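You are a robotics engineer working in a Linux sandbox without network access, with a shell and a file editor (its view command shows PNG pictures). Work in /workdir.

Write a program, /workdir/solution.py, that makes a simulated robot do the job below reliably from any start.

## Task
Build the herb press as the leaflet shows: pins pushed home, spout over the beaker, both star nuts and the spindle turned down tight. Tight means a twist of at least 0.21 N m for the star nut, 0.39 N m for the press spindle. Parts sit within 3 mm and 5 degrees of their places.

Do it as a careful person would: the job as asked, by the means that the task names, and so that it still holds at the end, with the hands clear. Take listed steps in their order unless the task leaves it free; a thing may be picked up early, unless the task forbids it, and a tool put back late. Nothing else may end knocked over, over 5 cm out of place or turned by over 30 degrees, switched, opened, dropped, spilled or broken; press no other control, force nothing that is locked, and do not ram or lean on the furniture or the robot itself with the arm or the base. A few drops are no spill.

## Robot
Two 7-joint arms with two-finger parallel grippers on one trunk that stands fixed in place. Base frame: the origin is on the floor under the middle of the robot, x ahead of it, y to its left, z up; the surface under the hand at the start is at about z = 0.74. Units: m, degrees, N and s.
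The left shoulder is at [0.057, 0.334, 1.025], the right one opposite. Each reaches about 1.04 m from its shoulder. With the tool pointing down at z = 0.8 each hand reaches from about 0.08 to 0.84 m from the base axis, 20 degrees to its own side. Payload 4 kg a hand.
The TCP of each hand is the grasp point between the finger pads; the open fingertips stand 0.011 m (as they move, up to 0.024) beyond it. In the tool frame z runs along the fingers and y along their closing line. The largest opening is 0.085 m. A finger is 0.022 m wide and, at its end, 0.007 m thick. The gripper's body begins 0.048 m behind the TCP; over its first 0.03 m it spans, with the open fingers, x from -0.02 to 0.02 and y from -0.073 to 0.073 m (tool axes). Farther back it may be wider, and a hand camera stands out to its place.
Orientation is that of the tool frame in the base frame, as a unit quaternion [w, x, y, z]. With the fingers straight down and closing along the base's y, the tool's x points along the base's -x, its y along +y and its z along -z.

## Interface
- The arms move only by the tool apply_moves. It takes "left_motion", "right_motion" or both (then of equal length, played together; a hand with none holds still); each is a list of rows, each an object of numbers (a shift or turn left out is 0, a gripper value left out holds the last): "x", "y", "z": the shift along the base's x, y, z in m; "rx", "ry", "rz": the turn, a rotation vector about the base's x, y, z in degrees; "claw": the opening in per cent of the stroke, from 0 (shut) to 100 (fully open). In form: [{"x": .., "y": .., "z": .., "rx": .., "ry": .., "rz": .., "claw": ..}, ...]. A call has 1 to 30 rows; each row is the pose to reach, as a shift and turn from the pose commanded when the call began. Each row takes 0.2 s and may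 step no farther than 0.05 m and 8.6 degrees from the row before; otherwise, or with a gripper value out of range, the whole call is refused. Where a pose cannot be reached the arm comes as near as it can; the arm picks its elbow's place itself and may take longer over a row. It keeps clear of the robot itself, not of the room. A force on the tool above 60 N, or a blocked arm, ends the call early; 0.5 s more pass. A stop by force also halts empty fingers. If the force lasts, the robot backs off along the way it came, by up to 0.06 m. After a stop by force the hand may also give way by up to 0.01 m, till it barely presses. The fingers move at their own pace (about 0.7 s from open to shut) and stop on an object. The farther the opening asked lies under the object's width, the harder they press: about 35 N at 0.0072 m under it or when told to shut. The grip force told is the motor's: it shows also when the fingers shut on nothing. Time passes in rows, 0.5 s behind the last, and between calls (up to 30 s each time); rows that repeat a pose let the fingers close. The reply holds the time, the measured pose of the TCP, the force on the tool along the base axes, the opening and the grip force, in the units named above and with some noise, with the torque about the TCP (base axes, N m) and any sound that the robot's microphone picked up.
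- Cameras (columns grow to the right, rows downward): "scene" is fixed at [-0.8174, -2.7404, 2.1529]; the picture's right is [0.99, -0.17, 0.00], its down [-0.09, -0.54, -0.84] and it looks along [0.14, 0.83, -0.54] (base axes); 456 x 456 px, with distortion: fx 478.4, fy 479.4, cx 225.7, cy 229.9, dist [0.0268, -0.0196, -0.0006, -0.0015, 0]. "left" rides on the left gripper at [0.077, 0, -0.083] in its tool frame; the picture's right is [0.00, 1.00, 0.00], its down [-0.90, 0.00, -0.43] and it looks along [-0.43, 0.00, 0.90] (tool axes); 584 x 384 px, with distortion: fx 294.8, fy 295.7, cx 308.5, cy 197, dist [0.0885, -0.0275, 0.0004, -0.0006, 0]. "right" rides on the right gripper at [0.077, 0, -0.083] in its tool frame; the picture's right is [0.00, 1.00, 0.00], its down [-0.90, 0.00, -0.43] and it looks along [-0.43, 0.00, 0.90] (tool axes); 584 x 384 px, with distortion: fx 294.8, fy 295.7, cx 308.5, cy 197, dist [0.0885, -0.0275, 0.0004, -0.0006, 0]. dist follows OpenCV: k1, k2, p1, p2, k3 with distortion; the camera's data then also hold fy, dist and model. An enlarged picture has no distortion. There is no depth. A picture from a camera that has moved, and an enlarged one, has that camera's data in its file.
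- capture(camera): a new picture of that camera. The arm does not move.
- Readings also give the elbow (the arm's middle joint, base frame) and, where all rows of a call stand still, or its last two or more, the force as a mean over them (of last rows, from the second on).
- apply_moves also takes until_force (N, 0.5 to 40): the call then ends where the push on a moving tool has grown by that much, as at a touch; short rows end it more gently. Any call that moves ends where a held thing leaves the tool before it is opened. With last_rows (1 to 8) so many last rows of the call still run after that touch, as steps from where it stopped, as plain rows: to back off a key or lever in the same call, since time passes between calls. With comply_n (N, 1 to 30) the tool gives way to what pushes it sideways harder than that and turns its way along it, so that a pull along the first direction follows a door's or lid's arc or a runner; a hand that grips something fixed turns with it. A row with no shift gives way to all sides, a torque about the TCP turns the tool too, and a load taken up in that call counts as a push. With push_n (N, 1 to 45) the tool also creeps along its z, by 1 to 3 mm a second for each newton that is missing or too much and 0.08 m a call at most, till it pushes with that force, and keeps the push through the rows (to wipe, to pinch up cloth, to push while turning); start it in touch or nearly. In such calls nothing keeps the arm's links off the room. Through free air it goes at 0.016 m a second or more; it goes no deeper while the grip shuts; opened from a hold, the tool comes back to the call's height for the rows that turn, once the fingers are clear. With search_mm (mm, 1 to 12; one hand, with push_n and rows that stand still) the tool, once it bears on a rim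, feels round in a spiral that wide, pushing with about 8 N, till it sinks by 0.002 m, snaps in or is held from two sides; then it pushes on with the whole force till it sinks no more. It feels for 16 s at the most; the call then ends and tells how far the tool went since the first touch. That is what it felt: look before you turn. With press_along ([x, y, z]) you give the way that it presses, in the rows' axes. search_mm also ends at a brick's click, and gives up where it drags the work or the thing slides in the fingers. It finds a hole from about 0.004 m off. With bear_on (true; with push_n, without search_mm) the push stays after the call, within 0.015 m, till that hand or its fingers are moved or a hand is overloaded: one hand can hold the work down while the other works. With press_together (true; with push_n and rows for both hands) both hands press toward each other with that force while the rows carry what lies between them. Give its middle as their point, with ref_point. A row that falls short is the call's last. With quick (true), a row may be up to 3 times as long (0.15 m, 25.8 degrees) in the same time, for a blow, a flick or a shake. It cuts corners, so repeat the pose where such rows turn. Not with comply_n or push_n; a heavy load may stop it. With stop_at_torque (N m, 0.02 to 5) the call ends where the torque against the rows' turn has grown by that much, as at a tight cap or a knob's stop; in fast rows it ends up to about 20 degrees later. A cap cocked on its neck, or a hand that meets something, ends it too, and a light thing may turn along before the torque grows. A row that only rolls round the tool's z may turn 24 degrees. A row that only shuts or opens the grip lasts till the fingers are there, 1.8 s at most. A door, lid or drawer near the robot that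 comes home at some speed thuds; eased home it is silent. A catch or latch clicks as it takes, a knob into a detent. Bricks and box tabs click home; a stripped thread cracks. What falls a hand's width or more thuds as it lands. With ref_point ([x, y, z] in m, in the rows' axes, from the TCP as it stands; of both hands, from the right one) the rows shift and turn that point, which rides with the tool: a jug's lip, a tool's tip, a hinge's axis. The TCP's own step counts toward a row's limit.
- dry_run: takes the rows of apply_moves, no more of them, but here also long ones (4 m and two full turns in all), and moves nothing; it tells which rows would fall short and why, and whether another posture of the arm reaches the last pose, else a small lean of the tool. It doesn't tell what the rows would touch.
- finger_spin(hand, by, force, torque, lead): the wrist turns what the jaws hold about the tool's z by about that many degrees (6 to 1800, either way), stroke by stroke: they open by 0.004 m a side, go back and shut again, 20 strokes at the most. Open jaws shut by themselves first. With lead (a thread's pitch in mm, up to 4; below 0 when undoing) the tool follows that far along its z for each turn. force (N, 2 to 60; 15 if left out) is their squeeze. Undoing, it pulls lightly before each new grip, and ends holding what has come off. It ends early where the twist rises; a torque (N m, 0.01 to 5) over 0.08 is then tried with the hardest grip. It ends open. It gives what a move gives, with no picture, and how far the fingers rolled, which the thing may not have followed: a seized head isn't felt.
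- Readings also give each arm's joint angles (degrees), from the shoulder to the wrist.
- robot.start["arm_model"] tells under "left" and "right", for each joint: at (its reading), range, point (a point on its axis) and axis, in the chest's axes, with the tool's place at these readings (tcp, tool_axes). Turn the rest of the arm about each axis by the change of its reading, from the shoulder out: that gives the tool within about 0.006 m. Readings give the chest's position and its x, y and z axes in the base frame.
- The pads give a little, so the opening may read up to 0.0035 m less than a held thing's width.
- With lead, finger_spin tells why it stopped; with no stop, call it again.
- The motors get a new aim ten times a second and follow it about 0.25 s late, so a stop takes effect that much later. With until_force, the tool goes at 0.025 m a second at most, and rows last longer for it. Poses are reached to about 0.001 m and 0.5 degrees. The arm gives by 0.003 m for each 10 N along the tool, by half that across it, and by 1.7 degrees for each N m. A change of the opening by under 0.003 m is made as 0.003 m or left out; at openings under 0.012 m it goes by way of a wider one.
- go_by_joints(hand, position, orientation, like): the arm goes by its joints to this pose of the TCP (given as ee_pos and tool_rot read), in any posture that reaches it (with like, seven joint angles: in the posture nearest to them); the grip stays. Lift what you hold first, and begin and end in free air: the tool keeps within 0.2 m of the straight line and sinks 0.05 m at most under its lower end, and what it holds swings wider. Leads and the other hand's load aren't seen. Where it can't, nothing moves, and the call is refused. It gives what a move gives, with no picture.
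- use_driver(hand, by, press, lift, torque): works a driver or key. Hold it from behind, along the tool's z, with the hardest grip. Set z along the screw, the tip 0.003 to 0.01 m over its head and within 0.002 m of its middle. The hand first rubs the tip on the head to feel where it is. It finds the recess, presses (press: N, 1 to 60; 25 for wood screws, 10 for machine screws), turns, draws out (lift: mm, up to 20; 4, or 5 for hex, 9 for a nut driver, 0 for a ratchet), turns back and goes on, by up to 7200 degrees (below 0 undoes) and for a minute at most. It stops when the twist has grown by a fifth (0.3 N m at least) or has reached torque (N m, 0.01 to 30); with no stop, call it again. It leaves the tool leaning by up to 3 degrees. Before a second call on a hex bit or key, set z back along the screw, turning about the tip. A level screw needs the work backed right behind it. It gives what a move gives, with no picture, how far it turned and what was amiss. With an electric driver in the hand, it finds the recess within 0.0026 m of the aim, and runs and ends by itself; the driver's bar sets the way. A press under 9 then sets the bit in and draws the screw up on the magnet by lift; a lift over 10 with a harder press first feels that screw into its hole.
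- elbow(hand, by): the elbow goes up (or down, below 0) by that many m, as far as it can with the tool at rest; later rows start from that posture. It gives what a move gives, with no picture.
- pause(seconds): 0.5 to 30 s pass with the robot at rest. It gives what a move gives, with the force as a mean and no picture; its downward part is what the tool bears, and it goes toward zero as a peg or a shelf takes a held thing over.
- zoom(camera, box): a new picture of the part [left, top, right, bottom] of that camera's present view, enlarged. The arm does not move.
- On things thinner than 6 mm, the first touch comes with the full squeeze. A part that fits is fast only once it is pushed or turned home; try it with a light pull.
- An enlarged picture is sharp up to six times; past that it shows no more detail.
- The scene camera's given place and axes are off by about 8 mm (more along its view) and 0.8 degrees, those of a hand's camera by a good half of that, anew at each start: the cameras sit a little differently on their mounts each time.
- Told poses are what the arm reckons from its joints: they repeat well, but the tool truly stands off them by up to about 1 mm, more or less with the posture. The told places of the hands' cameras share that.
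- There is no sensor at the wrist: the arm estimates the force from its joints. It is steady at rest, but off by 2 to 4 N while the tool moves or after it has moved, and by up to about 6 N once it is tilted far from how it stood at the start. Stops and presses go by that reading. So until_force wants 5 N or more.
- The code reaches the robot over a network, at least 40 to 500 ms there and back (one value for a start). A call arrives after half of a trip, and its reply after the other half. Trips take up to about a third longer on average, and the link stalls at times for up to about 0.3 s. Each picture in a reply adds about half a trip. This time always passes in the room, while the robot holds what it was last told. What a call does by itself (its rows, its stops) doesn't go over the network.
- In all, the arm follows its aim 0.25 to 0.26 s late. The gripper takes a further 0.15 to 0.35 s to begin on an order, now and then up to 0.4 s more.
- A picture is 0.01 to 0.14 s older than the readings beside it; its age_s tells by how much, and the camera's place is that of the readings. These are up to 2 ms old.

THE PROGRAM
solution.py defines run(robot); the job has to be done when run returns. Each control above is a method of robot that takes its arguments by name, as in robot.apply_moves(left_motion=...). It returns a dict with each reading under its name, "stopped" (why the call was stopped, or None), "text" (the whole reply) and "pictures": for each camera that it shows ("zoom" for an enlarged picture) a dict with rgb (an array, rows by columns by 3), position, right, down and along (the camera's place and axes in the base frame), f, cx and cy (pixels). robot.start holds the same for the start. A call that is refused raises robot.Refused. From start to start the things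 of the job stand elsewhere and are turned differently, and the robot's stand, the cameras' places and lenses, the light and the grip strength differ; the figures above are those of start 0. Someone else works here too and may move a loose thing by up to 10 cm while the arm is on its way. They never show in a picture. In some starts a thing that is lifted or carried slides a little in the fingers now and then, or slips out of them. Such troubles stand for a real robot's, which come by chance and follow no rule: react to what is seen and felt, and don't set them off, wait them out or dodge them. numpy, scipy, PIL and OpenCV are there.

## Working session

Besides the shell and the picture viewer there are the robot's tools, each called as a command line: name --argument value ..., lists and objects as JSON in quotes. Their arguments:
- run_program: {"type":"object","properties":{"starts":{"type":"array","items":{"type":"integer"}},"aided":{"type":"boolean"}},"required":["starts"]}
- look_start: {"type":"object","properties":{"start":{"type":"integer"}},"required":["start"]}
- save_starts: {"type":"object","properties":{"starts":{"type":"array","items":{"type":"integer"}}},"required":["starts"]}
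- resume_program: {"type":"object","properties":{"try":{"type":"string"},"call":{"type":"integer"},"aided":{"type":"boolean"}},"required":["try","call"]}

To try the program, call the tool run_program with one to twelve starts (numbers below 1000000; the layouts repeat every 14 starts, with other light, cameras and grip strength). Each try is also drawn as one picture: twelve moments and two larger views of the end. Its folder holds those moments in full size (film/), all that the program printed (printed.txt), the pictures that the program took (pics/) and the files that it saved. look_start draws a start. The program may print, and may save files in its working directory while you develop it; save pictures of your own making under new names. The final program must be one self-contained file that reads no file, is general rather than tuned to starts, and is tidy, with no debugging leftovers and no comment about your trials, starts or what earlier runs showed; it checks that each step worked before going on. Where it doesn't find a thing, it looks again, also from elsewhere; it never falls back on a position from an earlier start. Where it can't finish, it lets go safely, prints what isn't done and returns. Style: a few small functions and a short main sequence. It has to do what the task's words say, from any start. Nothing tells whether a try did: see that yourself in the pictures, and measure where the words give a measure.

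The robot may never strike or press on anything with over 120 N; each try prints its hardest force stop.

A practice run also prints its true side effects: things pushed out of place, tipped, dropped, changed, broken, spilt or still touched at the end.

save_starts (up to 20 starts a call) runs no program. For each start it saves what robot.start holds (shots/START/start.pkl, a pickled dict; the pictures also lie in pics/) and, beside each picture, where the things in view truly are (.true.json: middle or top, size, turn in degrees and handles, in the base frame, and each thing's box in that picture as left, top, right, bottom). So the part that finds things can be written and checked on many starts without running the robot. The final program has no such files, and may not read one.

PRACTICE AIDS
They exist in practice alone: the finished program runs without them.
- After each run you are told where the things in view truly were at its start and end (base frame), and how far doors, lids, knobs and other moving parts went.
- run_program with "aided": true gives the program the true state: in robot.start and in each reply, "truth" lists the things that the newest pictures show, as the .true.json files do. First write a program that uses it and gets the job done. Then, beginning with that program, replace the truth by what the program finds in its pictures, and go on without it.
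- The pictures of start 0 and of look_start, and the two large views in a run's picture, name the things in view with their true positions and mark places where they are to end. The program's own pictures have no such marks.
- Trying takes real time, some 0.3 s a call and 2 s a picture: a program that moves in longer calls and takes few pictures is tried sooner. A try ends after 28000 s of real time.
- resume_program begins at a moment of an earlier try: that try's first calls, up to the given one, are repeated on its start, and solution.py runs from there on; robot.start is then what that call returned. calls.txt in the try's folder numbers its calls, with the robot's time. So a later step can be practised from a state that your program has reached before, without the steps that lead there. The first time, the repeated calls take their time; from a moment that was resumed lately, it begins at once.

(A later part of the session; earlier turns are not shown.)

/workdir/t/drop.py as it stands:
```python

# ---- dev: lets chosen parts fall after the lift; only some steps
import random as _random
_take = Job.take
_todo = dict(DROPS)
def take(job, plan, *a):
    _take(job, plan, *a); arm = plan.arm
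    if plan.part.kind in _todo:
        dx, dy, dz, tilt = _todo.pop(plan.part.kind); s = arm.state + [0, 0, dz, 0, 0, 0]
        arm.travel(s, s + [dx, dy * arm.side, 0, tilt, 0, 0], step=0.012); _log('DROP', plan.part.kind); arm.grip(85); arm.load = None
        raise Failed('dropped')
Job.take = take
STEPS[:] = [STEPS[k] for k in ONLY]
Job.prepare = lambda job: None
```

```bash
cd /workdir && cat src/g_plan.py src/h_job.py
```

```text
Plan = namedtuple("Plan", "cost arm part grip grasp target")
BACK_OFF, LIFT, HOVER, GAP = 70, 45, 12, 12
NO_LOAD = np.zeros((0, 3))
PULLS = ((0, 0), (0.06, 0), (0.12, 0), (0.2, 0), (0, 0.08), (0.06, 0.15), (-0.08, 0))


@lru_cache(None)
def hand_skin(opening):
    """Points on the fingers, and on the rest of the hand."""
    solids = gripper(round(min(opening, 85)))
    return np.vstack([s.skin(0.005) for s in solids[:8]]), np.vstack([s.skin(0.009) for s in solids[8:]])


def room(pose, opening, things, load=NO_LOAD):
    """How far a hand at this pose, with its load, stays from the things; its body wants 3 mm more."""
    fingers, body = (apply(pose, points) for points in hand_skin(opening))
    tips = np.vstack([fingers, apply(pose, load)])
    if min(tips[:, 2].min(), body[:, 2].min() - 0.003) < TABLE + 0.0012:
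        return -1
    low, high = np.minimum(tips.min(axis=0), body.min(axis=0)) - 0.02, np.maximum(tips.max(axis=0), body.max(axis=0)) + 0.02
    near = [t for t in things if np.linalg.norm(t.centre - np.clip(t.centre, low, high)) < t.radius]
    return min([0.017] + [min(t.distance(tips), t.distance(body) - 0.003) for t in near])


@lru_cache(None)
def grasps(kind, skews):
    """The ways to hold a part: each grip with the tool's pose on the part, and a cost for holding it less deep."""
    ways = [(grip, yawed(bearing) @ posed(grip.point, (grip.skew + skew, lean, 0)) @ yawed(flip) @ DOWN
             @ along_z(grip.depth - less - fingertip(grip.width)), grip.cost + 0.2 * less + abs(skew))
            for grip in GRIPS[kind] for bearing, flip, less, skew in product(grip.bearings, (0, 180), (0, 2, 4), skews)
            for lean in sorted({s * lean for s in SIDES for lean in grip.leans}) if less < grip.depth]
    grips, poses, costs = zip(*ways)
    return grips, np.array(poses), np.array(costs)


def effort(arm, poses, grasp_poses, raised):
    """The cost of each grasp on a part at each pose, if the hand must also get away from there, with and without it."""
    at = poses[:, None] @ grasp_poses
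    tilt, costs = 180 - tilt_of(at), np.full(at.shape[:2], np.inf)
    i, j = np.nonzero(tilt < 67)
    strains = [arm.strain(p) for p in (at[i, j], raised[i] @ grasp_poses[j], at[i, j] @ along_z(-BACK_OFF))]
    costs[i, j] = np.max(strains, axis=0) + (tilt[i, j] / 20) ** 2
    return costs


def repeats(arm, poses):
    """How often the arm has already tried to grip at about each of these tool poses."""
    return sum((np.abs(poses - tried) * [1, 1, 1, 15]).max(axis=(1, 2)) < 0.35 for tried in arm.tried)


def choose(arms, part, targets, entry, things, skews=(0,)):
    """The easiest way to take the part and bring it to one of the target poses, or None."""
    grips, poses, costs = grasps(part.kind, skews)
    targets, others, known = np.reshape(targets, (-1, 4, 4)), [t for t in things if t is not part], {}

    def crowding(pose, grasp, width, lifted):
        key = (np.round(pose @ grasp, 3) + 0.0).tobytes(), width
        if key not in known:
            around = [*others, Thing(part.kind, pose)]
            checks = [(pose @ grasp @ along_z(-back), width + GAP, around) for back in (0, BACK_OFF, 20, 45)]
            least = np.inf
            for check in checks + [(pose @ grasp, width, others), (lifted @ grasp, width, others)]:
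                least = min(least, room(*check)) if least > 0.001 else 0
            known[key] = 8 * max(0, 1 - least / 0.01) ** 2 if least > 0.001 else np.inf
        return known[key]

    def feasible():
        """Plans without a collision at either end, the cheapest first."""
        waiting = []
        for index in np.argsort(totals, axis=None)[:np.isfinite(totals).sum()]:
            a, t, g = np.unravel_index(index, totals.shape)
            while waiting and waiting[0].cost <= totals[a, t, g]:
                yield waiting.pop(0)
            total = totals[a, t, g] + crowding(part.pose, poses[g], grips[g].width, lifted)
            if total < np.inf:
                total += crowding(targets[t], poses[g], grips[g].width, entries[t])
            if total < np.inf:
                insort(waiting, Plan(total, arms[a], part, grips[g], poses[g], targets[t]), key=lambda plan: plan.cost)
        yield from waiting

    def has_route(plan):
        ends = [plan.arm.state_for(pose @ plan.grasp) for pose in (lifted, plan.target @ along_z(entry))]
        load = apply(inverse(part.pose @ plan.grasp), part.skin())
        return route(plan.arm, *ends, [plan.grip.width], others, load) is not None

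    lifted, entries = along_z(LIFT) @ part.pose, targets @ along_z(entry)
    totals = np.array([costs + effort(arm, part.pose[None], poses, lifted[None]) + effort(arm, targets, poses, entries)
                       + 4 * repeats(arm, part.pose @ poses) for arm in arms])
    return next(filter(has_route, islice(feasible(), 25)), None)


def route(arm, start, goal, openings, things, load):
    """Two states by way of which the hand gets to the goal clear of the things, even if its load sags, or None.
    Between these two the fingers go from the first opening to the last."""
    known = {}

    def free(a, b, margin, widths):
        key = a.tobytes(), b.tobytes()
        if key not in known:
            poses = [tool_pose(state) for state in between(a, b, np.clip(2 * margin, 0.006, 0.015))]
            known[key] = (np.isfinite(arm.strain(np.array(poses), 0.06)).all()
                          and all(room(p, w, things, load) > margin for p in poses[::4] + poses for w in set(widths)))
        return known[key]

    def margin_at(state, width):
        gap = room(tool_pose(state), width, things, load)
        return min(gap - min(0.3 * abs(gap) + 0.0005, 0.0025), 0.015), [width]

    def via(state, height, pull):
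        return np.r_[state[0] - pull[0], state[1] + arm.side * pull[1], max(state[2], height), state[3:]]

    leaving, arriving = margin_at(start, openings[0]), margin_at(goal, openings[-1])
    heights = np.arange(max(0 if len(load) else 0.92, min(start[2], goal[2])), 1.15, 0.03)
    ways = [np.array([start, via(start, height, out), via(goal, height, back), goal])
            for height, out, back in product(heights, PULLS, PULLS)]
    ways.sort(key=lambda way: np.linalg.norm(np.diff(way[:, :3], axis=0), axis=1).sum())
    sag = np.r_[0.02 * UP, 0, 0, 0] * bool(len(load))
    return next((way[1:3] for way in ways if free(*way[2:], *arriving) and free(*way[:2], *leaving)
                 and free(*way[1:3], 0.015, openings) and free(*way[1:3] - sag, 0.004, openings)), None)


def free_spots(part, lie, things):
    """Poses beside the first of the things, the base, at which the part has room all round if it lies this way."""
    shape, others = Thing(part.kind, lie), [thing for thing in things if thing is not part]
    skin, to_origin = shape.skin(0.012), frame(shape.centre * [-1, -1, 0])
    moves = [yawed(yaw, things[0].place + [x, y, 0]) @ to_origin
             for x, y, yaw in product(np.arange(-0.19, 0.1, 0.05), np.arange(-0.48, 0.5, 0.06), range(0, 360, 30))]
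    return np.array([move @ lie for move in moves if all(t.distance(apply(move, skin), 0.03) > 0.025 for t in others)])


def choose_detour(arm, part, targets, entry, now, later):
    """A plan that lays the part down where it can be taken well when things stand as they will later, or None."""
    (_, poses, costs), others = grasps(part.kind, (0,)), [thing for thing in later if thing is not part]
    twins = np.array([yawed(spin) for spin in range(0, 360, SYMMETRY.get(part.kind, 60))])
    first = costs + effort(arm, part.pose @ twins, poses, along_z(LIFT) @ part.pose @ twins).min(axis=0)
    last = costs + effort(arm, targets, poses, targets @ along_z(entry)).min(axis=0)
    for lie in lies_of(part.kind)[:2]:
        spots = free_spots(part, lie, now + later)
        there = effort(arm, spots, poses, along_z(LIFT) @ spots)
        totals = np.minimum((first + there).min(axis=1), 50) + (there + last).min(axis=1)
        best = spots[np.argsort(totals)[:30]]
        good = (spot for spot in best if choose([arm], Thing(part.kind, spot), targets, entry, others))
        if plan := choose([arm], part, [spot @ twins for spot in islice(good, 8)], 0, now, (0, 5, -5, 10, -10, 15, -15)):
            return plan
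    return None


def cheapest(plans):
    return min(filter(None, plans), key=lambda plan: plan.cost, default=None)


class Job:
    """The two arms at work: one takes and fits a part while the other watches the press from the side."""

    def __init__(self, robot):
        self.arms, self.scene = [Arm(robot, "left", 1), Arm(robot, "right", -1)], Scene()
        self.troubles, self.calibrated = (Failed, robot.Refused), False

    def other(self, arm):
        return self.arms[arm is self.arms[0]]

    def approach(self, arm, goal, opening=None):
        """Take the hand, with what it holds, by a free way to where it can go straight to the goal."""
        things = [*self.scene.without(arm.load), self.other(arm).hand]
        load = apply(inverse(arm.pose), arm.load.skin()) if arm.load else NO_LOAD
        way = route(arm, arm.state, goal, [round(arm.opening), opening or round(arm.opening)], things, load)
        if way is None:
            raise Failed(f"there is no free way for the {arm.name} hand")
        arm.travel(way[0], step=0.012)
        arm.cruise(way[1], opening)

    def bring(self, arm, goal, opening):
        self.approach(arm, goal, opening)
        if arm.feel(tool_pose(goal), 0.005, 15):
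            raise Failed(f"the {arm.name} hand met something on its way")

    def carry(self, arm, pose):
        """Bring the load to a pose; the way is planned anew when it has slid in the fingers or touched something."""
        for _ in range(4):
            self.approach(arm, arm.state_for(pose @ arm.grasp))
            if not (self.follow(arm) or arm.feel(pose @ arm.grasp, 0.005, 12)):
                return
        raise Failed(f"the {arm.load.kind} cannot be brought to its place")

    def park(self, arm):
        """Bring the hand to the side of the press, out of the other's way and with the press in view."""
        point = self.scene.base.place + 0.11 * UP
        goal = arm.facing(point, 0.47, 290 - arm.side * bearing_of(point - arm.shoulder), 25, -70 * arm.side, 35)
        if np.abs(goal - arm.state)[:3].max() > 0.015:
            self.bring(arm, goal, 85)
            arm.settle_elbow()

    def retire(self, arm):
        """Bring the hand high up on its own side; if no way is known, it first goes straight up as far as it can."""
        home = np.array([0.45, 0.42 * arm.side, 1.1, 0, 0, 180 * arm.side])
        try:
            self.bring(arm, home, 85)
        except Failed:
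            with suppress(Failed):
                arm.travel(np.r_[arm.state[:2], 1.1, arm.state[3:]], step=0.012)
            arm.cruise(home, 85)
        arm.settle_elbow()

    def survey(self, shift):
        """Go over the table with both cameras and find the base. Returns the pictures."""
        pictures = []
        for arm in sorted(self.arms, key=lambda arm: arm.side * arm.state[1], reverse=True):
            self.retire(arm)
        for arm in self.arms:
            for x, y in ((0.38, 0.22), (0.47, 0.07), (0.68, 0.1), (0.68, 0.42), (0.38, 0.48), (0.47, 0.36)):
                arm.cruise(np.array([x - shift, arm.side * (y + shift), 1.1, 0, -25, 180 * arm.side]))
                pictures.append(arm.look(screens=[self.other(arm).hand]))
        if self.scene.find_press(pictures) < SEEN / 2:
            raise Failed("the base is not seen")
        for arm in self.arms:
            arm.middle = self.scene.base.place[1]
        return pictures

    def calibrate(self, pictures):
        """Learn how the cameras sit on the hands, from views of the base with the hands turned this way and that."""
        point = self.scene.base.place + [-0.03, 0, 0.02]
        for arm in self.arms:
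            home, views = arm.state, []
            for roll, lean in ((70, 25), (180, 35), (180, 15), (280, 25)):
                arm.cruise(arm.facing(point, 0.36, roll, lean))
                views.append(arm.look(point, 0.28, [self.other(arm).hand]))
            arm.cruise(home)
            views += [picture for picture in pictures if picture.arm is arm]
            for reach in (0.012, 0.004, 0.002):
                share = self.scene.fit_press(views, [Play(views, (5, 5, 5, 0.7, 0.7, 0.7))], reach=reach)[self.scene.base]
            if share < SEEN:
                raise Failed("the base is not seen")
            arm.mount = inverse(views[0].tool) @ views[0].pose
        self.calibrated = True

    def take_stock(self, shift):
        """Find out afresh where everything is, from viewpoints shifted by so much."""
        pictures = self.survey(shift)
        if not self.calibrated:
            self.calibrate(pictures)
        for arm in self.arms:
            arm.settle_elbow()
        self.scene.search(pictures)

    def confirm(self, arm, part):
        """Look at a loose part and bring its pose up to date."""
        picture = arm.look(part.centre, min(np.ptp(part.skin(), axis=0).max() + 0.06, 0.2), [self.other(arm).hand])
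        if self.scene.locate(part, [picture]) < FAINT:
            raise Failed(f"the {part.kind} is not where it was")

    def follow(self, arm):
        """Look how the load sits in the fingers. Returns whether it has slid."""
        part, watcher = arm.load, self.other(arm)
        own, side = arm.look(screens=[watcher.hand]), watcher.look(part.centre, 2 * part.radius + 0.08, [arm.hand])
        before = part.skin()
        self.scene.track(part, arm.hand, own, side)
        arm.grasp = inverse(part.pose) @ arm.pose
        return np.linalg.norm(part.skin() - before, axis=1).mean() > 0.004

    def observe(self, arm, part, spread, axes=None):
        """Look at the part and the press with both cameras; the part may be off by the spread."""
        point, watcher = part.place + 0.01 * UP, self.other(arm)
        own, side = arm.look(point, 0.17, [watcher.hand]), watcher.look(point, 0.2, [arm.hand])
        plays = [Play([part], spread, axes), Play([side], (1, 1, 1, 0.15, 0.15, 0.15)),
                 Play([own, part] if arm.load else [own], (0.6, 0.6, 0.6, 0.12, 0.12, 0.12), arm.pose)]
        shares = self.scene.fit_press([own, side], plays, [part] * (part not in self.scene.seats), 0.004)
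        if arm.load and shares[part] < LIKELY and self.follow(arm):
            return self.observe(arm, part, spread, axes)
        if min(shares[part], max(shares[thing] for thing in self.scene.seats)) < SEEN:
            raise Failed(f"the {part.kind} or the press is not where it should be")
        error = own.tool @ arm.mount @ inverse(own.pose)
        for thing in shares:
            thing.pose = error @ thing.pose
        if arm.load:
            arm.grasp = inverse(part.pose) @ arm.pose

    def take(self, plan, way=UP, lift=LIFT / 1000):
        """Grip the part and draw it out by so much, also if it slides in the fingers."""
        arm, part, grip = plan.arm, plan.part, plan.grip
        arm.tried.append(part.pose @ plan.grasp)
        self.scene.handled = part
        self.park(self.other(arm))
        self.bring(arm, arm.state_for(part.pose @ plan.grasp @ along_z(-BACK_OFF)), grip.width + GAP)
        for back in (30, 0):
            self.confirm(arm, part)
            if arm.feel(part.pose @ plan.grasp @ along_z(-back), 0.004, 10):
                raise Failed(f"the hand met something on its way to the {part.kind}")
        arm.grip(grip.squeeze)
        if not -3.5 < arm.opening - grip.width < 4.5:
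            raise Failed(f"the fingers missed the {part.kind}")
        self.confirm(arm, part)
        arm.hold(part, grip.squeeze)
        level = (part.skin() @ way).min() + lift
        for _ in range(4):
            stuck = arm.feel(frame((level - (part.skin() @ way).min()) * way) @ arm.pose, 0.005, 15)
            if not (self.follow(arm) or stuck):
                return
        raise Failed(f"the {part.kind} does not come free")

    def let_go(self, arm):
        arm.load = None
        arm.grip(arm.opening + GAP)
        arm.feel(arm.pose @ along_z(-20), 0.005, 12)
        arm.travel(tool_state(arm.pose @ along_z(20 - BACK_OFF), arm.state[5]), step=0.01)

    def lay_down(self, arm, target):
        self.carry(arm, along_z(LIFT) @ target)
        arm.feel(along_z(-4) @ target @ arm.grasp)
        if arm.load.place[2] > target[2, 3] + 0.02:
            arm.press(-UP, 8, search_mm=3)
        self.let_go(arm)

    def align(self, arm, step, spin, height):
        """Bring the load to this height in front of its seat, by sight. Returns the seat."""
        for _ in range(4):
            self.observe(arm, arm.load, (3, 0.3, 3, 0.5, 5, 0.5), arm.pose)
            target = self.scene.seat(step) @ spin
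            miss = inverse(target @ along_z(height)) @ arm.load.pose
            arm.feel(target @ along_z(height) @ arm.grasp, 0.004, 12)
            if np.linalg.norm(miss[:3, 3] * [1, 1, 0.3]) < 0.0015 and tilt_of(miss) < 1.2:
                break
        return target

    def insert(self, arm, step, target):
        """Feel the load into its seat. Returns whether it got there."""
        def height():
            return apply(inverse(target), arm.load.place)[2] * 1000

        doubt = max(3, step.entry / 5)
        arm.feel(target @ along_z(-doubt - 1) @ arm.grasp)
        if height() > (35 if step.kind == "pin" else doubt):
            arm.press(-target[:3, 2], 8, search_mm=3)
        before = 36
        while step.kind == "pin" and height() < before - 1:
            before = height()
            arm.press(-target[:3, 2], 16)
        return abs(height()) < doubt

    def detour(self, part, step, now, later):
        return cheapest(choose_detour(arm, part, *self.scene.task(step), now, later) for arm in self.arms)

    def relocate(self, plan):
        self.take(plan)
        self.lay_down(plan.arm, plan.target)
        plan.part.pose = plan.target
        self.confirm(plan.arm, plan.part)

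    def prepare(self):
        """Go through the steps in thought, and move now what would be hard to get at once the press has risen."""
        later = list(self.scene.things)
        if missing := NEEDED - Counter(thing.kind for thing in later):
            raise Failed("not seen: " + ", ".join(missing))
        for step in STEPS:
            parts = [part for part in self.scene.of_kind(step.kind) if part in later]
            plan = cheapest(choose(self.arms, part, *self.scene.task(step), later) for part in parts)
            if not plan and step.kind not in SLOTS:
                early, late = (self.detour(parts[0], step, now, later) for now in (self.scene.things, later))
                if early and (not late or early.cost < late.cost - 1):
                    self.relocate(early)
            later[later.index(plan.part if plan else parts[0])] = Thing(step.kind, self.scene.seat(step))

    def plan(self, step):
        """The best way to bring a part for this step to its seat; a part that lies badly is laid down anew first."""
        things = self.scene.things
        parts = [part for part in self.scene.of_kind(step.kind) if part not in self.scene.seats]
        if not parts:
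            raise Failed(f"no loose {step.kind} is seen")
        for last_try in (False, True):
            if plan := cheapest(choose(self.arms, part, *self.scene.task(step), things) for part in parts):
                return plan
            if not last_try and (plan := cheapest(self.detour(part, step, things, things) for part in parts)):
                self.relocate(plan)
        self.scene.handled = parts[-1]
        raise Failed(f"no hand can take the {step.kind} as it lies")

    def mount(self, step):
        """Take the part for a step, put it into its seat and see that it sits there."""
        plan = self.plan(step)
        arm, part, spin = plan.arm, plan.part, inverse(self.scene.seat(step)) @ plan.target
        off = apply(inverse(plan.target), part.place)
        if np.hypot(*off[:2]) < 0.012 and -0.02 < off[2] < step.entry / 1000:
            self.take(plan, plan.target[:3, 2], step.entry / 1000 - off[2])
        else:
            self.take(plan)
        self.carry(arm, plan.target @ along_z(step.entry + HOVER))
        for height in step.entry + HOVER + np.array([0, 8, -6, 4]):
            target = self.align(arm, step, spin, height)
            if self.insert(arm, step, target):
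                break
            arm.feel(target @ along_z(step.entry + HOVER) @ arm.grasp, 0.004, 15)
        else:
            raise Failed(f"the {step.kind} does not go into its seat")
        self.let_go(arm)
        self.observe(arm, part, (2, 2, 2, 2, 2, 5))
        miss = inverse(self.scene.seat(step)) @ part.pose
        if np.linalg.norm(miss[:3, 3]) > 0.003 or tilt_of(miss) > 5:
            raise Failed(f"the {step.kind} does not sit in its seat")
        self.scene.seats[part] = inverse(self.scene.base.pose) @ part.pose
        self.scene.built.append(part)

    def clear(self):
        """After trouble: put back what a hand holds, open the fingers and draw the hands back."""
        for arm in self.arms:
            with suppress(*self.troubles):
                if arm.load:
                    self.lay_down(arm, arm.origin)
            with suppress(*self.troubles):
                if arm.load:
                    arm.feel(frame((TABLE - lowest(arm.load)) * UP) @ arm.pose, 0.004)
                if arm.load or room(arm.pose, round(arm.opening), self.scene.things) < 0.01:
                    self.let_go(arm)
```

```bash
cd /workdir && cat src/i_turn.py dev_log.py
```

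```text
class Turning:
    """A hand that turns a nut or the spindle down, stroke by stroke, leaning no more than its reach asks."""

    def __init__(self, arm, part, lean):
        self.arm, self.part, self.lean, self.drive = arm, part, lean, DRIVES[part.kind]
        self.heading, self.width = bearing_of(part.place - arm.shoulder), self.drive.opening
        self.end = self.heading + (150 if self.drive.lift else 180) * arm.side - self.drive.stroke / 2

    def pose(self, yaw, lift=0):
        """The tool's pose at this yaw; where the fingers grip the part, their lean goes round with it."""
        drive, heading = self.drive, self.heading if self.drive.lift else yaw - 180
        return (yawed(heading, self.part.place + (drive.height + lift) / 1000 * UP) @ frame(turn=(0, -self.lean, 0))
                @ yawed(yaw - heading) @ DOWN @ along_z(drive.depth - fingertip(drive.squeeze or 29)))

    def states(self, first, last, step=8, lift=0):
        yaws = np.linspace(first, last, int(abs(last - first) / step) + 2)
        return [tool_state(self.pose(yaw, lift), yaw) for yaw in yaws]

    def cost(self):
        poses = [self.pose(self.end + turn, lift) for turn in range(0, self.drive.stroke, 15) for lift in (0, 40)]
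        return self.arm.strain(np.array(poses)).max() + (self.lean / 12) ** 2

    def start(self):
        latest = self.end + self.drive.stroke + 5
        return latest - (latest - yaw_of(self.part.pose) - self.drive.phase) % self.drive.period

    def wedged(self):
        """Whether the part resists so much that its corners force the gripping fingers apart."""
        return not self.drive.lift and self.arm.opening > self.width + 1.2

    def wring(self):
        """Turn on in small steps while the part resists. Returns whether the twist grows as at a tight thread."""
        arm, twists = self.arm, [0]
        while arm.state[5] > self.end - 16 and (len(twists) < 12 or len(twists) < 60 and np.mean(twists[-6:]) > 0.22):
            yaw = arm.state[5] - 0.8
            arm.go(*[tool_state(self.pose(yaw), yaw)] * 3)
            twists.append(arm.moment[2])
            if min(twists[-1], max(twists[-2], twists[-1] - 0.3)) > self.drive.twist or self.wedged():
                return True
        return False

    def stroke(self, floor):
        """One stroke, slow near the floor of the thread. Returns whether the part is tight."""
        arm, part, drive, tight = self.arm, self.part, self.drive, False
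        if not drive.lift:
            arm.grip(drive.squeeze)
            self.width = arm.opening
        while not tight and (yaw := arm.state[5]) > self.end + 2:
            step = 2 if part.place[2] < floor + 0.002 else 7
            states = self.states(yaw, max(yaw - 18 * step, self.end), step)[1:]
            if arm.go(*states, turn=8.5, stop_at_torque=drive.stop) or arm.moment[2] > drive.stop or self.wedged():
                tight = self.wring()
            part.pose = frame(-drive.pitch / 1000 * UP * (yaw - arm.state[5]) / 360) @ part.pose
        part.pose = yawed(arm.state[5] + drive.slack - drive.phase, np.r_[part.place[:2], max(part.place[2], floor)])
        return tight

    def free(self):
        """Take the fingers off the part."""
        yaw = self.arm.state[5] + (self.drive.slack or 3)
        self.arm.travel(*self.states(self.arm.state[5], yaw)[1:])
        self.arm.grip(self.drive.opening)
        self.arm.travel(tool_state(self.pose(yaw, self.drive.lift), yaw), step=0.012)

    def engage(self):
        """Roll back for a new stroke and set the fingers on the part."""
        self.arm.travel(*self.states(self.arm.state[5], self.start(), 7, self.drive.lift)[1:])
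        if self.arm.feel(self.pose(self.start()), 0.005, 10):
            raise Failed(f"the fingers do not get round the {self.part.kind}")


def tighten(job, step):
    scene, part = job.scene, job.scene.built[-1]
    turning = min((Turning(arm, part, lean) for arm in job.arms for lean in (0, 6, 12, 18, 25)), key=Turning.cost)
    arm, drive = turning.arm, turning.drive
    job.park(job.other(arm))
    job.bring(arm, tool_state(turning.pose(turning.start(), 40), turning.start()), drive.opening)
    job.observe(arm, part, (1, 1, 1, 1, 1, 5))
    seat, slack = scene.seat(step)[:3, 3], (0.001, 0.001, 0.02)
    part.pose = yawed(yaw_of(part.pose), np.clip(part.place, seat - slack, seat + slack))
    floor = seat[2] - step.thread / 1000
    for _ in range(int((step.thread / drive.pitch + 3) * 360 / (drive.stroke - drive.slack))):
        turning.engage()
        tight = turning.stroke(floor)
        scene.seats[part] = inverse(scene.base.pose) @ part.pose
        turning.free()
        if tight:
            break
    arm.travel(tool_state(turning.pose(arm.state[5], 40), arm.state[5]), step=0.01)
    job.observe(arm, part, (1, 1, 4, 1, 1, 5))
    scene.seats[part] = inverse(scene.base.pose) @ part.pose
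    if not tight or part.place[2] > floor + 0.002:
        raise Failed(f"the {part.kind} is not turned down tight")


def persist(job, action, *arguments):
    """Try an action; after trouble, clear the hands, look over the table again and try anew. Returns whether it worked."""
    for attempt, shift in enumerate((0, 0, 0.02, -0.02, 0.04, 0, -0.04)):
        try:
            if attempt or not job.calibrated:
                job.take_stock(shift)
            action(job, *arguments)
            return True
        except job.troubles as trouble:
            print(f"Trouble: {trouble}.")
            job.clear()
    return False


def run(robot):
    job = Job(robot)
    persist(job, Job.prepare)
    for number, step in enumerate(STEPS):
        if not (persist(job, Job.mount, step) and (not step.thread or persist(job, tighten, step))):
            print("Not done:", ", ".join(left.kind for left in STEPS[number:]))
            break
    else:
        print("The press is built; the nuts and the spindle are tight.")
    for arm in job.arms:
        with suppress(*job.troubles):
            job.park(arm)


# ---- development only: saves every picture and fit, logs calls
import pickle as _pickle, time as _time, traceback as _tb
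np.set_printoptions(precision=2, suppress=True, linewidth=200)
_S = dict(n=0, t=0, calls=0, fits=0, truth=None, el=[9, -9])
_KIND={'steel upright':'upright','locking pin':'pin','small beaker':'beaker','juice pan':'pan','perforated basket':'basket','pressure plate':'plate','press crossbar':'crossbar','star nut':'nut','press spindle':'spindle','drilled rest':'rest','herb press base':'base','pin cradle':'cradle','leaflet':'leaflet'}
_print = print
def print(*a):
    with open('log.txt', 'a') as f: _print(*a, file=f)
    if str(a[0]).startswith(('Not done', 'The press')): _print(*a)
def _log(*a): print('[c%d t%d p%d]' % (_S['calls'], _S['t'], _S['n'] - 1), *a)
class _Robot:
    def __init__(s, r): s.r = r; s.start = r.start; s.Refused = r.Refused
    def __getattr__(s, n):
        def f(**k):
            _S['calls'] += 1
            try: o = getattr(s.r, n)(**k)
            except s.r.Refused as e: _log('REFUSED', n, str(e)[:150]); raise
            _S['t'] = o.get('time', _S['t']); _S['last'] = o
            if n == 'apply_moves': _S['M'] = _S.get('M', [])[-20:] + [(o['left_moment'][2], o['right_moment'][2])]
            if n != 'zoom': _S['joints'] = [o.get(h + '_joint angles') for h in ('left', 'right')]
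            opts = {a: b for a, b in k.items() if 'motion' not in a and a != 'press_along'}
            if o.get('stopped') and not ('until_force' in k and 'as much as was asked' in o['stopped']): _log('stop', opts, str(o['stopped'])[:20 if 'as much as was asked' in o['stopped'] else 250])
            elif 'search_mm' in k: _log('search', [l for l in o['text'].split('\n') if not l.startswith(('left_', 'right_', 'time', 'chest'))])
            for key in o:
                if 'sound' in key and o[key]: _log('SOUND', o[key])
            if 'back' in o['text'].split('time:')[0]: _log('TEXT', o['text'].split('time:')[0][:300])
            if 'left_elbow' in o:
                _S['el'] = [min(_S['el'][0], o['left_elbow'][1], -o['right_elbow'][1]), max(_S['el'][1], o['left_elbow'][1], -o['right_elbow'][1])]
                for h in ('left', 'right'):
                    j = o[h + '_joint angles']
                    if h + '_motion' in k and (abs(j[6]) > 173 or abs(j[4]) > 150 or not 5 < j[5] < 115 or j[3] > 143.5): _log('JOINTS', h, j)
            return o
        return f
_look = Arm.look
def _saved_look(self, *a, **k):
    p = _look(self, *a, **k); o = _S['last']
    d = dict(o['pictures']['zoom']); d.update(tool=self.pose, mount=self.mount, hand=self.name, width=self.opening / 1000,
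        screens=[(t.pose, round(t.solids[0].pose[1, 3] * 2000 - 7)) for t in p.screens], truth=o.get('truth'))
    p.number = _S['n']; _pickle.dump(d, open(f"p{_S['n']:03d}.pkl", 'wb')); _S['n'] += 1
    return p
Arm.look = _saved_look
_fit = fit
def fit(things, pictures, plays, others, *reach, **k):
    before = [(t.kind, t.pose) for t in things]; pb = [p.pose for p in pictures]
    out = _fit(things, pictures, plays, others, *reach, **k)
    if not _S.get('tracking'): _S['shares'] = dict(zip(things, out))
    if len(pictures) < 3 and (len(pictures) == 1 or len(things) > 1):
        ix = {m: ('t', things.index(m)) if m in things else ('p', pictures.index(m)) for pl in plays for m in pl.axes}
        _pickle.dump(dict(before=before, after=[(t.kind, t.pose) for t in things], others=[(t.kind, t.pose) for t in others], shares=out, reach=reach,
            plays=[(pl.spread, [(ix[m], ax) for m, ax in pl.axes.items()]) for pl in plays],
            pics=[(p.number, b, p.pose) for p, b in zip(pictures, pb)]), open(f"f{pictures[0].number:03d}.pkl", 'wb'))
    return out
def _d(a, b): m = inverse(a) @ b; return np.r_[m[:3, 3] * 1000, turn_of(m)].round(1)
def _wrap(cls, name, after):
    old = getattr(cls, name)
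    def new(self, *a, **k):
        pre = [x.pose for x in a if isinstance(x, Thing)]; t0 = _time.process_time()
        try: out = old(self, *a, **k)
        except Failed as e: _log('FAILED in', name, ':', e, {t.kind: round(float(s), 2) for t, s in _S.get('shares', {}).items()} if name in ('observe', 'confirm') else ''); raise
        after(self, out, pre, _time.process_time() - t0, *a); return out
    setattr(cls, name, new)
_wrap(Job, 'confirm', lambda j, o, pre, dt, arm, part: _log(' confirm %.2f' % _S['shares'][part], _d(pre[0], part.pose), 'w%.1f' % arm.opening))
_wrap(Job, 'observe', lambda j, o, pre, dt, arm, part, *a: _log(' observe %.2f base %.2f' % (_S['shares'].get(part, 0), _S['shares'].get(j.scene.base, 0)), _d(pre[0], part.pose), 'base', j.scene.base.place[:2] * 1000, round(yaw_of(j.scene.base.pose), 2)))
_wrap(Job, 'plan', lambda j, o, pre, dt, step: _log('PLAN', step.kind, o.arm.name, 'w', o.grip.width, o.part.place[:2] * 1000, o.arm.state_for(o.part.pose @ o.grasp)[3:].round(), o.arm.state_for(o.target @ o.grasp)[3:].round(), 'cost %.1f cpu %.1f' % (o.cost, dt)))
_wrap(Job, 'insert', lambda j, o, pre, dt, arm, step, target: _log(' insert', o, _d(target, arm.load.pose), 'F', arm.force))
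_wrap(Job, 'mount', lambda j, o, pre, dt, step: _log('SEATED', step.kind, _d(j.scene.base.pose @ step.seat, j.scene.built[-1].pose), 'cpu %.0f' % dt))
_wrap(Job, 'calibrate', lambda j, o, pre, dt, *a: _log('mounts', [np.r_[a.mount[:3, 3] * 1000, turn_of(a.mount)] for a in j.arms], _S['shares'].values()))
_wrap(Scene, 'search', lambda s, o, pre, dt, *a: _log('found %.0fs' % dt, ' '.join('%s(%d,%d)' % (t.kind, *(t.place[:2] * 1000)) for t in s.things if t not in s.built)))
_wrap(Turning, 'wring', lambda t, o, pre, dt: _log(' wring', o, t.part.kind, ' '.join('%.2f' % m[t.arm.side < 0] for m in _S['M'][-8:]), 'w %.1f' % t.arm.opening))
_wrap(Turning, 'stroke', lambda t, o, pre, dt, floor: o and _log('TIGHT', t.part.kind, t.arm.name, 'lean', t.lean, 'over floor %.1f' % ((t.part.place[2] - floor) * 1000)))
_wrap(Job, 'relocate', lambda j, o, pre, dt, plan: _log('RELOCATED', plan.part.kind, plan.arm.origin[:2, 3] * 1000, '->', plan.part.place[:2] * 1000, 'cost %.1f' % plan.cost))
_go = Arm.go
def _logged_go(self, *a, **k):
    load = self.load
    try: return _go(self, *a, **k)
    except Failed as e:
        if load and not self.load: _log('SLIP', load.kind, 'at', (load.place * 1000).round(), 'from', (self.origin[:3, 3] * 1000).round(), 'w %.1f' % self.opening, 't since lift %.0f' % (_S['t'] - _S.get('lift', 0)))
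        raise
Arm.go = _logged_go
_wrap(Arm, 'hold', lambda a, o, pre, dt, *r: _S.update(lift=_S['t']))
_track = Scene.track
def track(s, part, hand, *pictures):
    before = part.pose; tool = hand.pose; _S['tracking'] = 1; _track(s, part, hand, *pictures); out = part.pose is not before; _S['tracking'] = 0
    _pickle.dump(dict(kind=part.kind, before=before, after=part.pose, tool=tool, others=[(t.kind, t.pose) for t in s.without(part)], pics=[p.number for p in pictures]), open(f"t{pictures[0].number:03d}.pkl", 'wb'))
    if out: _log('SLID', part.kind, _d(inverse(tool) @ before @ inverse(before) @ tool, inverse(tool) @ part.pose @ inverse(before) @ tool), 't since lift %.0f' % (_S['t'] - _S.get('lift', 0)))
    return out
Scene.track = track
_settle = Arm.settle_elbow
def _settled(a, most=360):
    j = a.posture(a.pose)[0]; d = np.abs(j - a.joints).max(); _S['set'] = _S.get('set', 0) + (16 < d < most)
    if d > 50: _log('POSTURE', 'skipped' if d >= most else 'reset', a.name, [f.name for f in _tb.extract_stack()[-7:-1] if f.name != 'new'], a.load and a.load.kind, a.pose[:3, 3], np.round(a.joints), j.round())
    _settle(a, most)
Arm.settle_elbow = _settled
_run = run
def run(robot):
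    try: _run(_Robot(robot))
    except Exception: _log(_tb.format_exc()[-900:]); _print('CRASH')
    _log('END elbows', _S['el'], 'settles', _S.get('set'), 'cpu %.0f' % _time.process_time())
```

View /workdir/runs/054_start143/film.png

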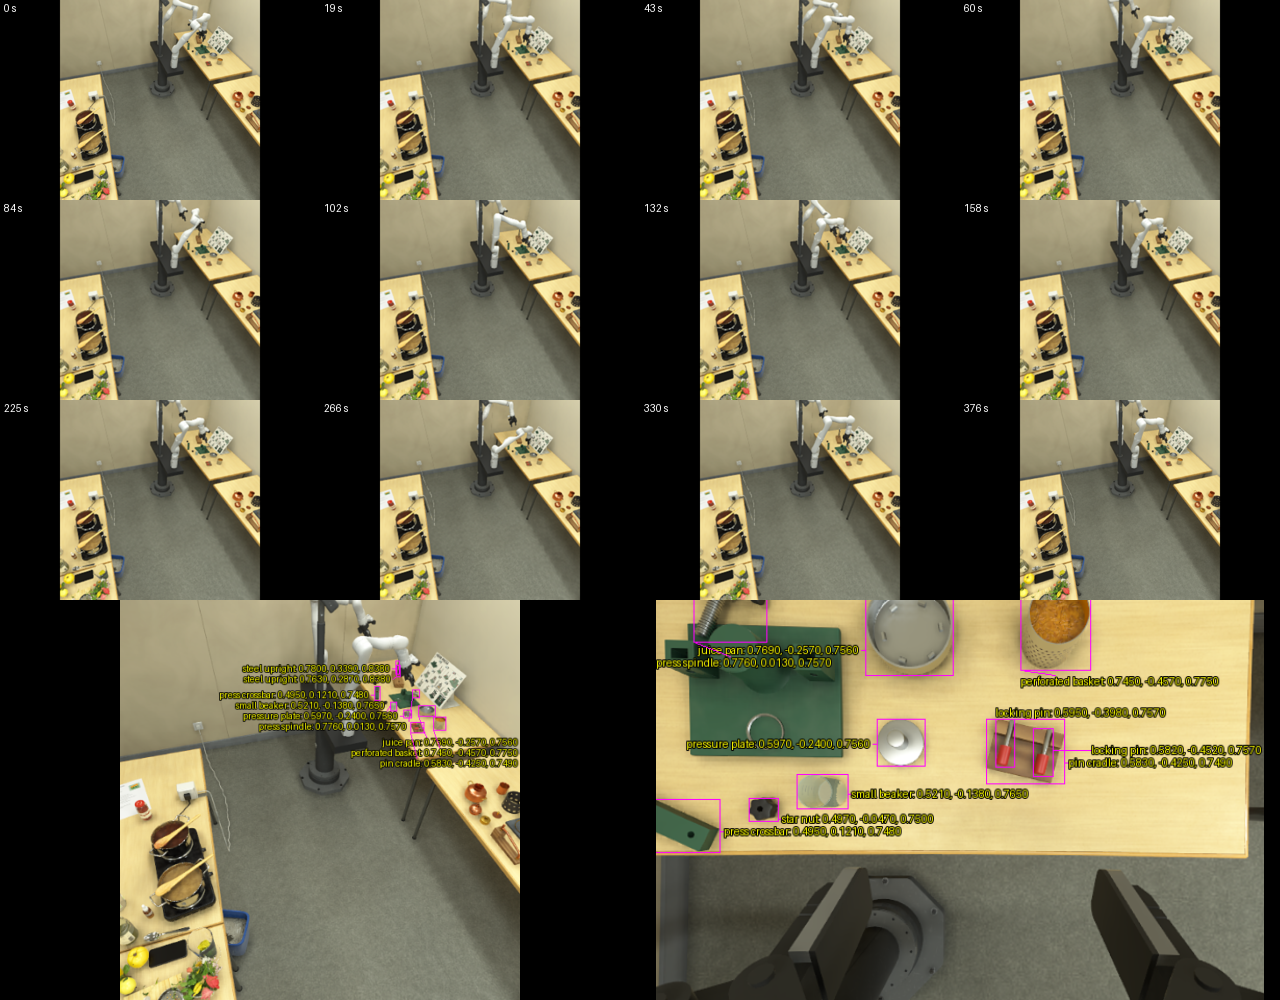

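```bash
cd /workdir; echo; cat devlib.py | head -80; echo ----; cat drop.py; echo ----; cat fall.py; ls runs/054_start143 | head -80
```

```text
import pickle,glob,sys,time,re
from PIL import Image
for f in sorted(glob.glob('/workdir/src/*.py')): exec(compile(open(f).read(),f,'exec'))
from types import SimpleNamespace as NS
np.set_printoptions(precision=4,suppress=True,linewidth=170)
def overlay(pic,things,scale=1,others=()):
    im=cv2.resize(pic.rgb,None,fx=scale,fy=scale,interpolation=cv2.INTER_CUBIC)
    for t in things:
        o=Outline(t,pic,[x for x in (*things,*others) if x is not t])
        for u,v in ((o.pixels()+.5)*scale-.5): cv2.circle(im,(int(round(u*16)),int(round(v*16))),10,(255,0,255),-1,cv2.LINE_AA,4)
    return im
def sheet(ims,out,cols=3):
    h=max(i.shape[0] for i in ims);w=max(i.shape[1] for i in ims)
    o=np.zeros((h*((len(ims)+cols-1)//cols),w*cols,3),np.uint8)
    for k,i in enumerate(ims): o[h*(k//cols):h*(k//cols)+i.shape[0],w*(k%cols):w*(k%cols)+i.shape[1]]=i
    Image.fromarray(o).save(out)
def ld(f): return pickle.load(open(f,'rb'))
def pic(f):
    d=ld(f); p=Picture(d,NS(pose=d['tool'],mount=d['mount'],name=d['hand']),[Thing('hand',P,gripper(w)) for P,w in d['screens']]); p.truth=d.get('truth'); p.d=d; return p
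def pics(run): return [pic(f) for f in sorted(glob.glob(f'/workdir/runs/{run}/p[0-9]*.pkl'))]
KIND={'steel upright':'upright','locking pin':'pin','small beaker':'beaker','juice pan':'pan','perforated basket':'basket','pressure plate':'plate','press crossbar':'crossbar','star nut':'nut','press spindle':'spindle','drilled rest':'rest','herb press base':'base','pin cradle':'cradle','leaflet':'leaflet'}
def true_pose(t):
    k=KIND[t['name']]; x,y,z=t['centre']; P=yawed(t['yaw']+90,(x,y,TABLE))
    if k=='base': return P@frame((.0325,0,0))
    if k=='pan': return P@frame((.0165,0,0))
    if k=='upright': return P@frame((0,0,.008))
    if k=='pin': return P@frame((-.006,0,.0173),(0,-90,0))
    if k=='spindle' and t['tilt']>45: return P@frame((0,0,.0105),(0,-85,0))@frame((0,0,-.0445))
    return P
def truths(ts):
    out=[]
    for t in ts:
        k=KIND[t['name']]; P=true_pose(t)
        if not any(o.kind==k and np.linalg.norm(o.place-P[:3,3])<.02 for o in out): out.append(Thing(k,P))
    return out
def loadfit(run,n):
    f=ld(f'/workdir/runs/{run}/f{n:03d}.pkl'); P=[pic(f'/workdir/runs/{run}/p{k:03d}.pkl') for k,_,_ in f['pics']]
    return f,P
def showfit(run,n,scale=1):
    f,P=loadfit(run,n); T=[Thing(k,p) for k,p in f['after']]; O=[Thing(k,p) for k,p in f['others']]
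    for p,(_,b,a) in zip(P,f['pics']): p.pose=a
    return [overlay(p,T,scale,O) for p in P]
def refit(run,n,**kw):
    f,P=loadfit(run,n); T=[Thing(k,p) for k,p in f['before']]; O=[Thing(k,p) for k,p in f['others']]
    for p,(_,b,a) in zip(P,f['pics']): p.pose=b
    plays=[]
    for spread,members in f['plays']:
        pl=Play([],[0]*6); pl.spread=spread; pl.axes={(T if w=='t' else P)[i]:ax for (w,i),ax in members}; plays.append(pl)
    return T,P,plays,O,f
def shapefit(kind,make,x0,cases,rounds=4,prior=1.0,reach=.001,show=True):
    """cases: list of (T,P,plays,O); joint Gauss-Newton over the shape's parameters and all plays"""
    x=np.array(x0,float)
    def put(x):
        S=make(*x)
        for T,*_ in cases:
            for t in T:
                if t.kind==kind: t.solids=S; t.body=[s for s in S if not s.mark]
    for r in range(rounds):
        put(x); N=np.eye(len(x))/prior**2; b=(np.array(x0)-x)/prior**2; sh=[]
        for T,P,plays,O in cases:
            s=fit(T,P,plays,O,[reach]*len(T)) ; A=[];R=[];W=[]
            for t in T:
                if t.kind==kind: sh.append(s[T.index(t)])
                for p in P:
                    oth=[o for o in (*T,*O) if o is not t]; o=Outline(t,p,oth)
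                    if not len(o.points): continue
                    o.match(0); J=np.zeros((len(o.points),len(x)))
                    if t.kind==kind:
                        for k in range(len(x)):
                            o2=Outline(Thing(kind,t.pose,make(*(x+1e-3*np.eye(len(x))[k]))),p,oth)
                            if len(o2.points)==len(o.points): J[:,k]=((o2.pixels()-o.pixels())*o.normals).sum(1)/1e-3
                    places=apply(t.pose,o.points); local=apply(inverse(p.pose),places)
                    pull=np.c_[o.normals,-(o.normals*local[:,:2]).sum(1)/local[:,2]]; pull=(pull*p.f/local[:,2:])@p.pose[:3,:3].T
                    A.append(np.hstack([J]+[q.lever(t,places,pull)-q.lever(p,places,pull) for q in plays])); R.append(o.misses()); W.append(o.weight/(1+(o.misses()/1.5)**2)**2/2.25)
            A,R,W=np.vstack(A),np.hstack(R),np.hstack(W); H=(A.T*W)@A; g=(A.T*W)@R; n=len(x); C=inverse(H[n:,n:]+np.eye(len(H)-n))
            N+=H[:n,:n]-H[:n,n:]@C@H[n:,:n]; b+=g[:n]-H[:n,n:]@C@g[n:]
        x=x+np.linalg.solve(N,b)
        if show: print(x.round(2),np.round(sh,2))
    put(x); return x
----
"""dev: search on later survey pictures of a run: drop.py RUN:first:built"""
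exec(open('/workdir/phantom.py').read().split("if __name__")[0])
for arg in sys.argv[1:]:
    run,first,built=arg.split(':'); S,sv=setup(run); P=[pic(f'/workdir/runs/{run}/p{k:03d}.pkl') for k in range(int(first),int(first)+8)]
    for st in STEPS[:int(built)]:
        t=Thing(st.kind,S.seat(st)); S.things.append(t); S.built.append(t); S.seats[t]=inverse(S.base.pose)@t.pose
    S.fit_press(P,[],reach=.01); old=list(S.things); t0=time.time(); S.search(P)
    print(arg,'%.0fs'%(time.time()-t0),[(t.kind,(t.centre*1000).round(),round(tilt_of(t.pose)),round(S.locate(t,P),2)) for t in S.things if t not in old],NEEDED-Counter(t.kind for t in S.things))
    sheet([overlay(p,S.things) for p in P],'v/a.png',3)
----
"""dev: benchmark of the search after a drop. fall.py [RUN[:pic]]..."""
exec(open('/workdir/devlib.py').read())
import os,ast
np.set_printoptions(precision=2)
def cases(run):
    out=[]; built=0; new=False
    for l in open(f'/workdir/runs/{run}/log.txt'):
        if 'SEATED' in l: built+=1
        if ' DROP ' in l or ' SLIP ' in l: new=True
        if (m:=re.search(r'p(\d+)\] TRUE (\w+) (\[.*\]) MINE',l)) and new: out.append((run,int(m[1]),m[2],ast.literal_eval(m[3]),built)); new=False
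    return out
def load(run,last,kind,built):
    P=[pic(f'/workdir/runs/{run}/p{n:03d}.pkl') for n in range(last-7,last+1)]
    for n in range(last-8,0,-1):
        if os.path.exists(f:=f'/workdir/runs/{run}/t{n:03d}.pkl'): d=ld(f); L=[(d['kind'],d['after'])]+d['others']; break
        if os.path.exists(f:=f'/workdir/runs/{run}/f{n:03d}.pkl'): d=ld(f); L=d['after'][::-1]+d['others']; break
    S=Scene(); T=[Thing(k,p) for k,p in L]; S.base.pose=[t for t in T if t.kind=='base'][0].pose; S.handled=T[0]; S.things+=[t for t in T if t.kind!='base']
    for st in STEPS[:built]:
        t=min((t for t in S.of_kind(st.kind) if t is not S.handled),key=lambda t:np.linalg.norm(t.place-S.seat(st)[:3,3])); S.built.append(t); S.seats[t]=inverse(S.base.pose)@t.pose
    S.fit_press(P,[],reach=.01); S.first_pictures=[pic(f'/workdir/runs/{run}/p{n:03d}.pkl') for n in range(8)]
    for a,b in zip(S.first_pictures,P): a.pose=a.tool@b.d['mount']
    d=ld(sorted(glob.glob(f'/workdir/runs/{run}/f*.pkl'))[0]); S.first_things=[Thing(k,p) for k,p in d['before']+d['others']]; return S,P
def check(run,last,kind,true,built):
    S,P=load(run,last,kind,built); old=list(S.things); t0=time.time(); S.search(P); dt=time.time()-t0; new=[t for t in S.things if t not in old]; txt=''
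    for t in new:
        share=fit([t],P,[Play([t],[0]*6)],S.without(t),[0])[0]; txt+=' %s %s t%d s%.2f'%(t.kind,(t.centre*1000).round().astype(int),tilt_of(t.pose),share)
        if t.kind==kind:
            e=min(true or [(0,0,0,0)],key=lambda e:np.linalg.norm(t.centre*1000-e[:3])); d=np.linalg.norm(t.centre*1000-e[:3]); a=abs(tilt_of(t.pose)-e[3])
            txt+=' err %.0f/%.0f%s'%(d,a,' BAD %s'%(true,) if d>6 or a>8 else '')
    miss=NEEDED-Counter(t.kind for t in S.things)
    print(f'{run}:{last}','%.0fs'%dt,txt,'MISSING %s %s'%(dict(miss),true) if miss else '',flush=True); return S,P
if __name__=='__main__':
    for a in sys.argv[1:]:
        run,*n=a.split(':')
        for c in cases(run):
            if not n or str(c[1]) in n: check(*c)
calls.txt
f020.pkl
f021.pkl
f022.pkl
film
film.png
log.txt
p000.pkl
p001.pkl
p002.pkl
p003.pkl
p004.pkl
p005.pkl
p006.pkl
p007.pkl
p008.pkl
p009.pkl
p010.pkl
p011.pkl
p012.pkl
p013.pkl
p014.pkl
p015.pkl
p016.pkl
p017.pkl
p018.pkl
p019.pkl
p020.pkl
p021.pkl
p022.pkl
p023.pkl
p024.pkl
p025.pkl
p026.pkl
p027.pkl
p028.pkl
p029.pkl
p030.pkl
p031.pkl
p032.pkl
p033.pkl
p034.pkl
pics
printed.txt
solution.py
```

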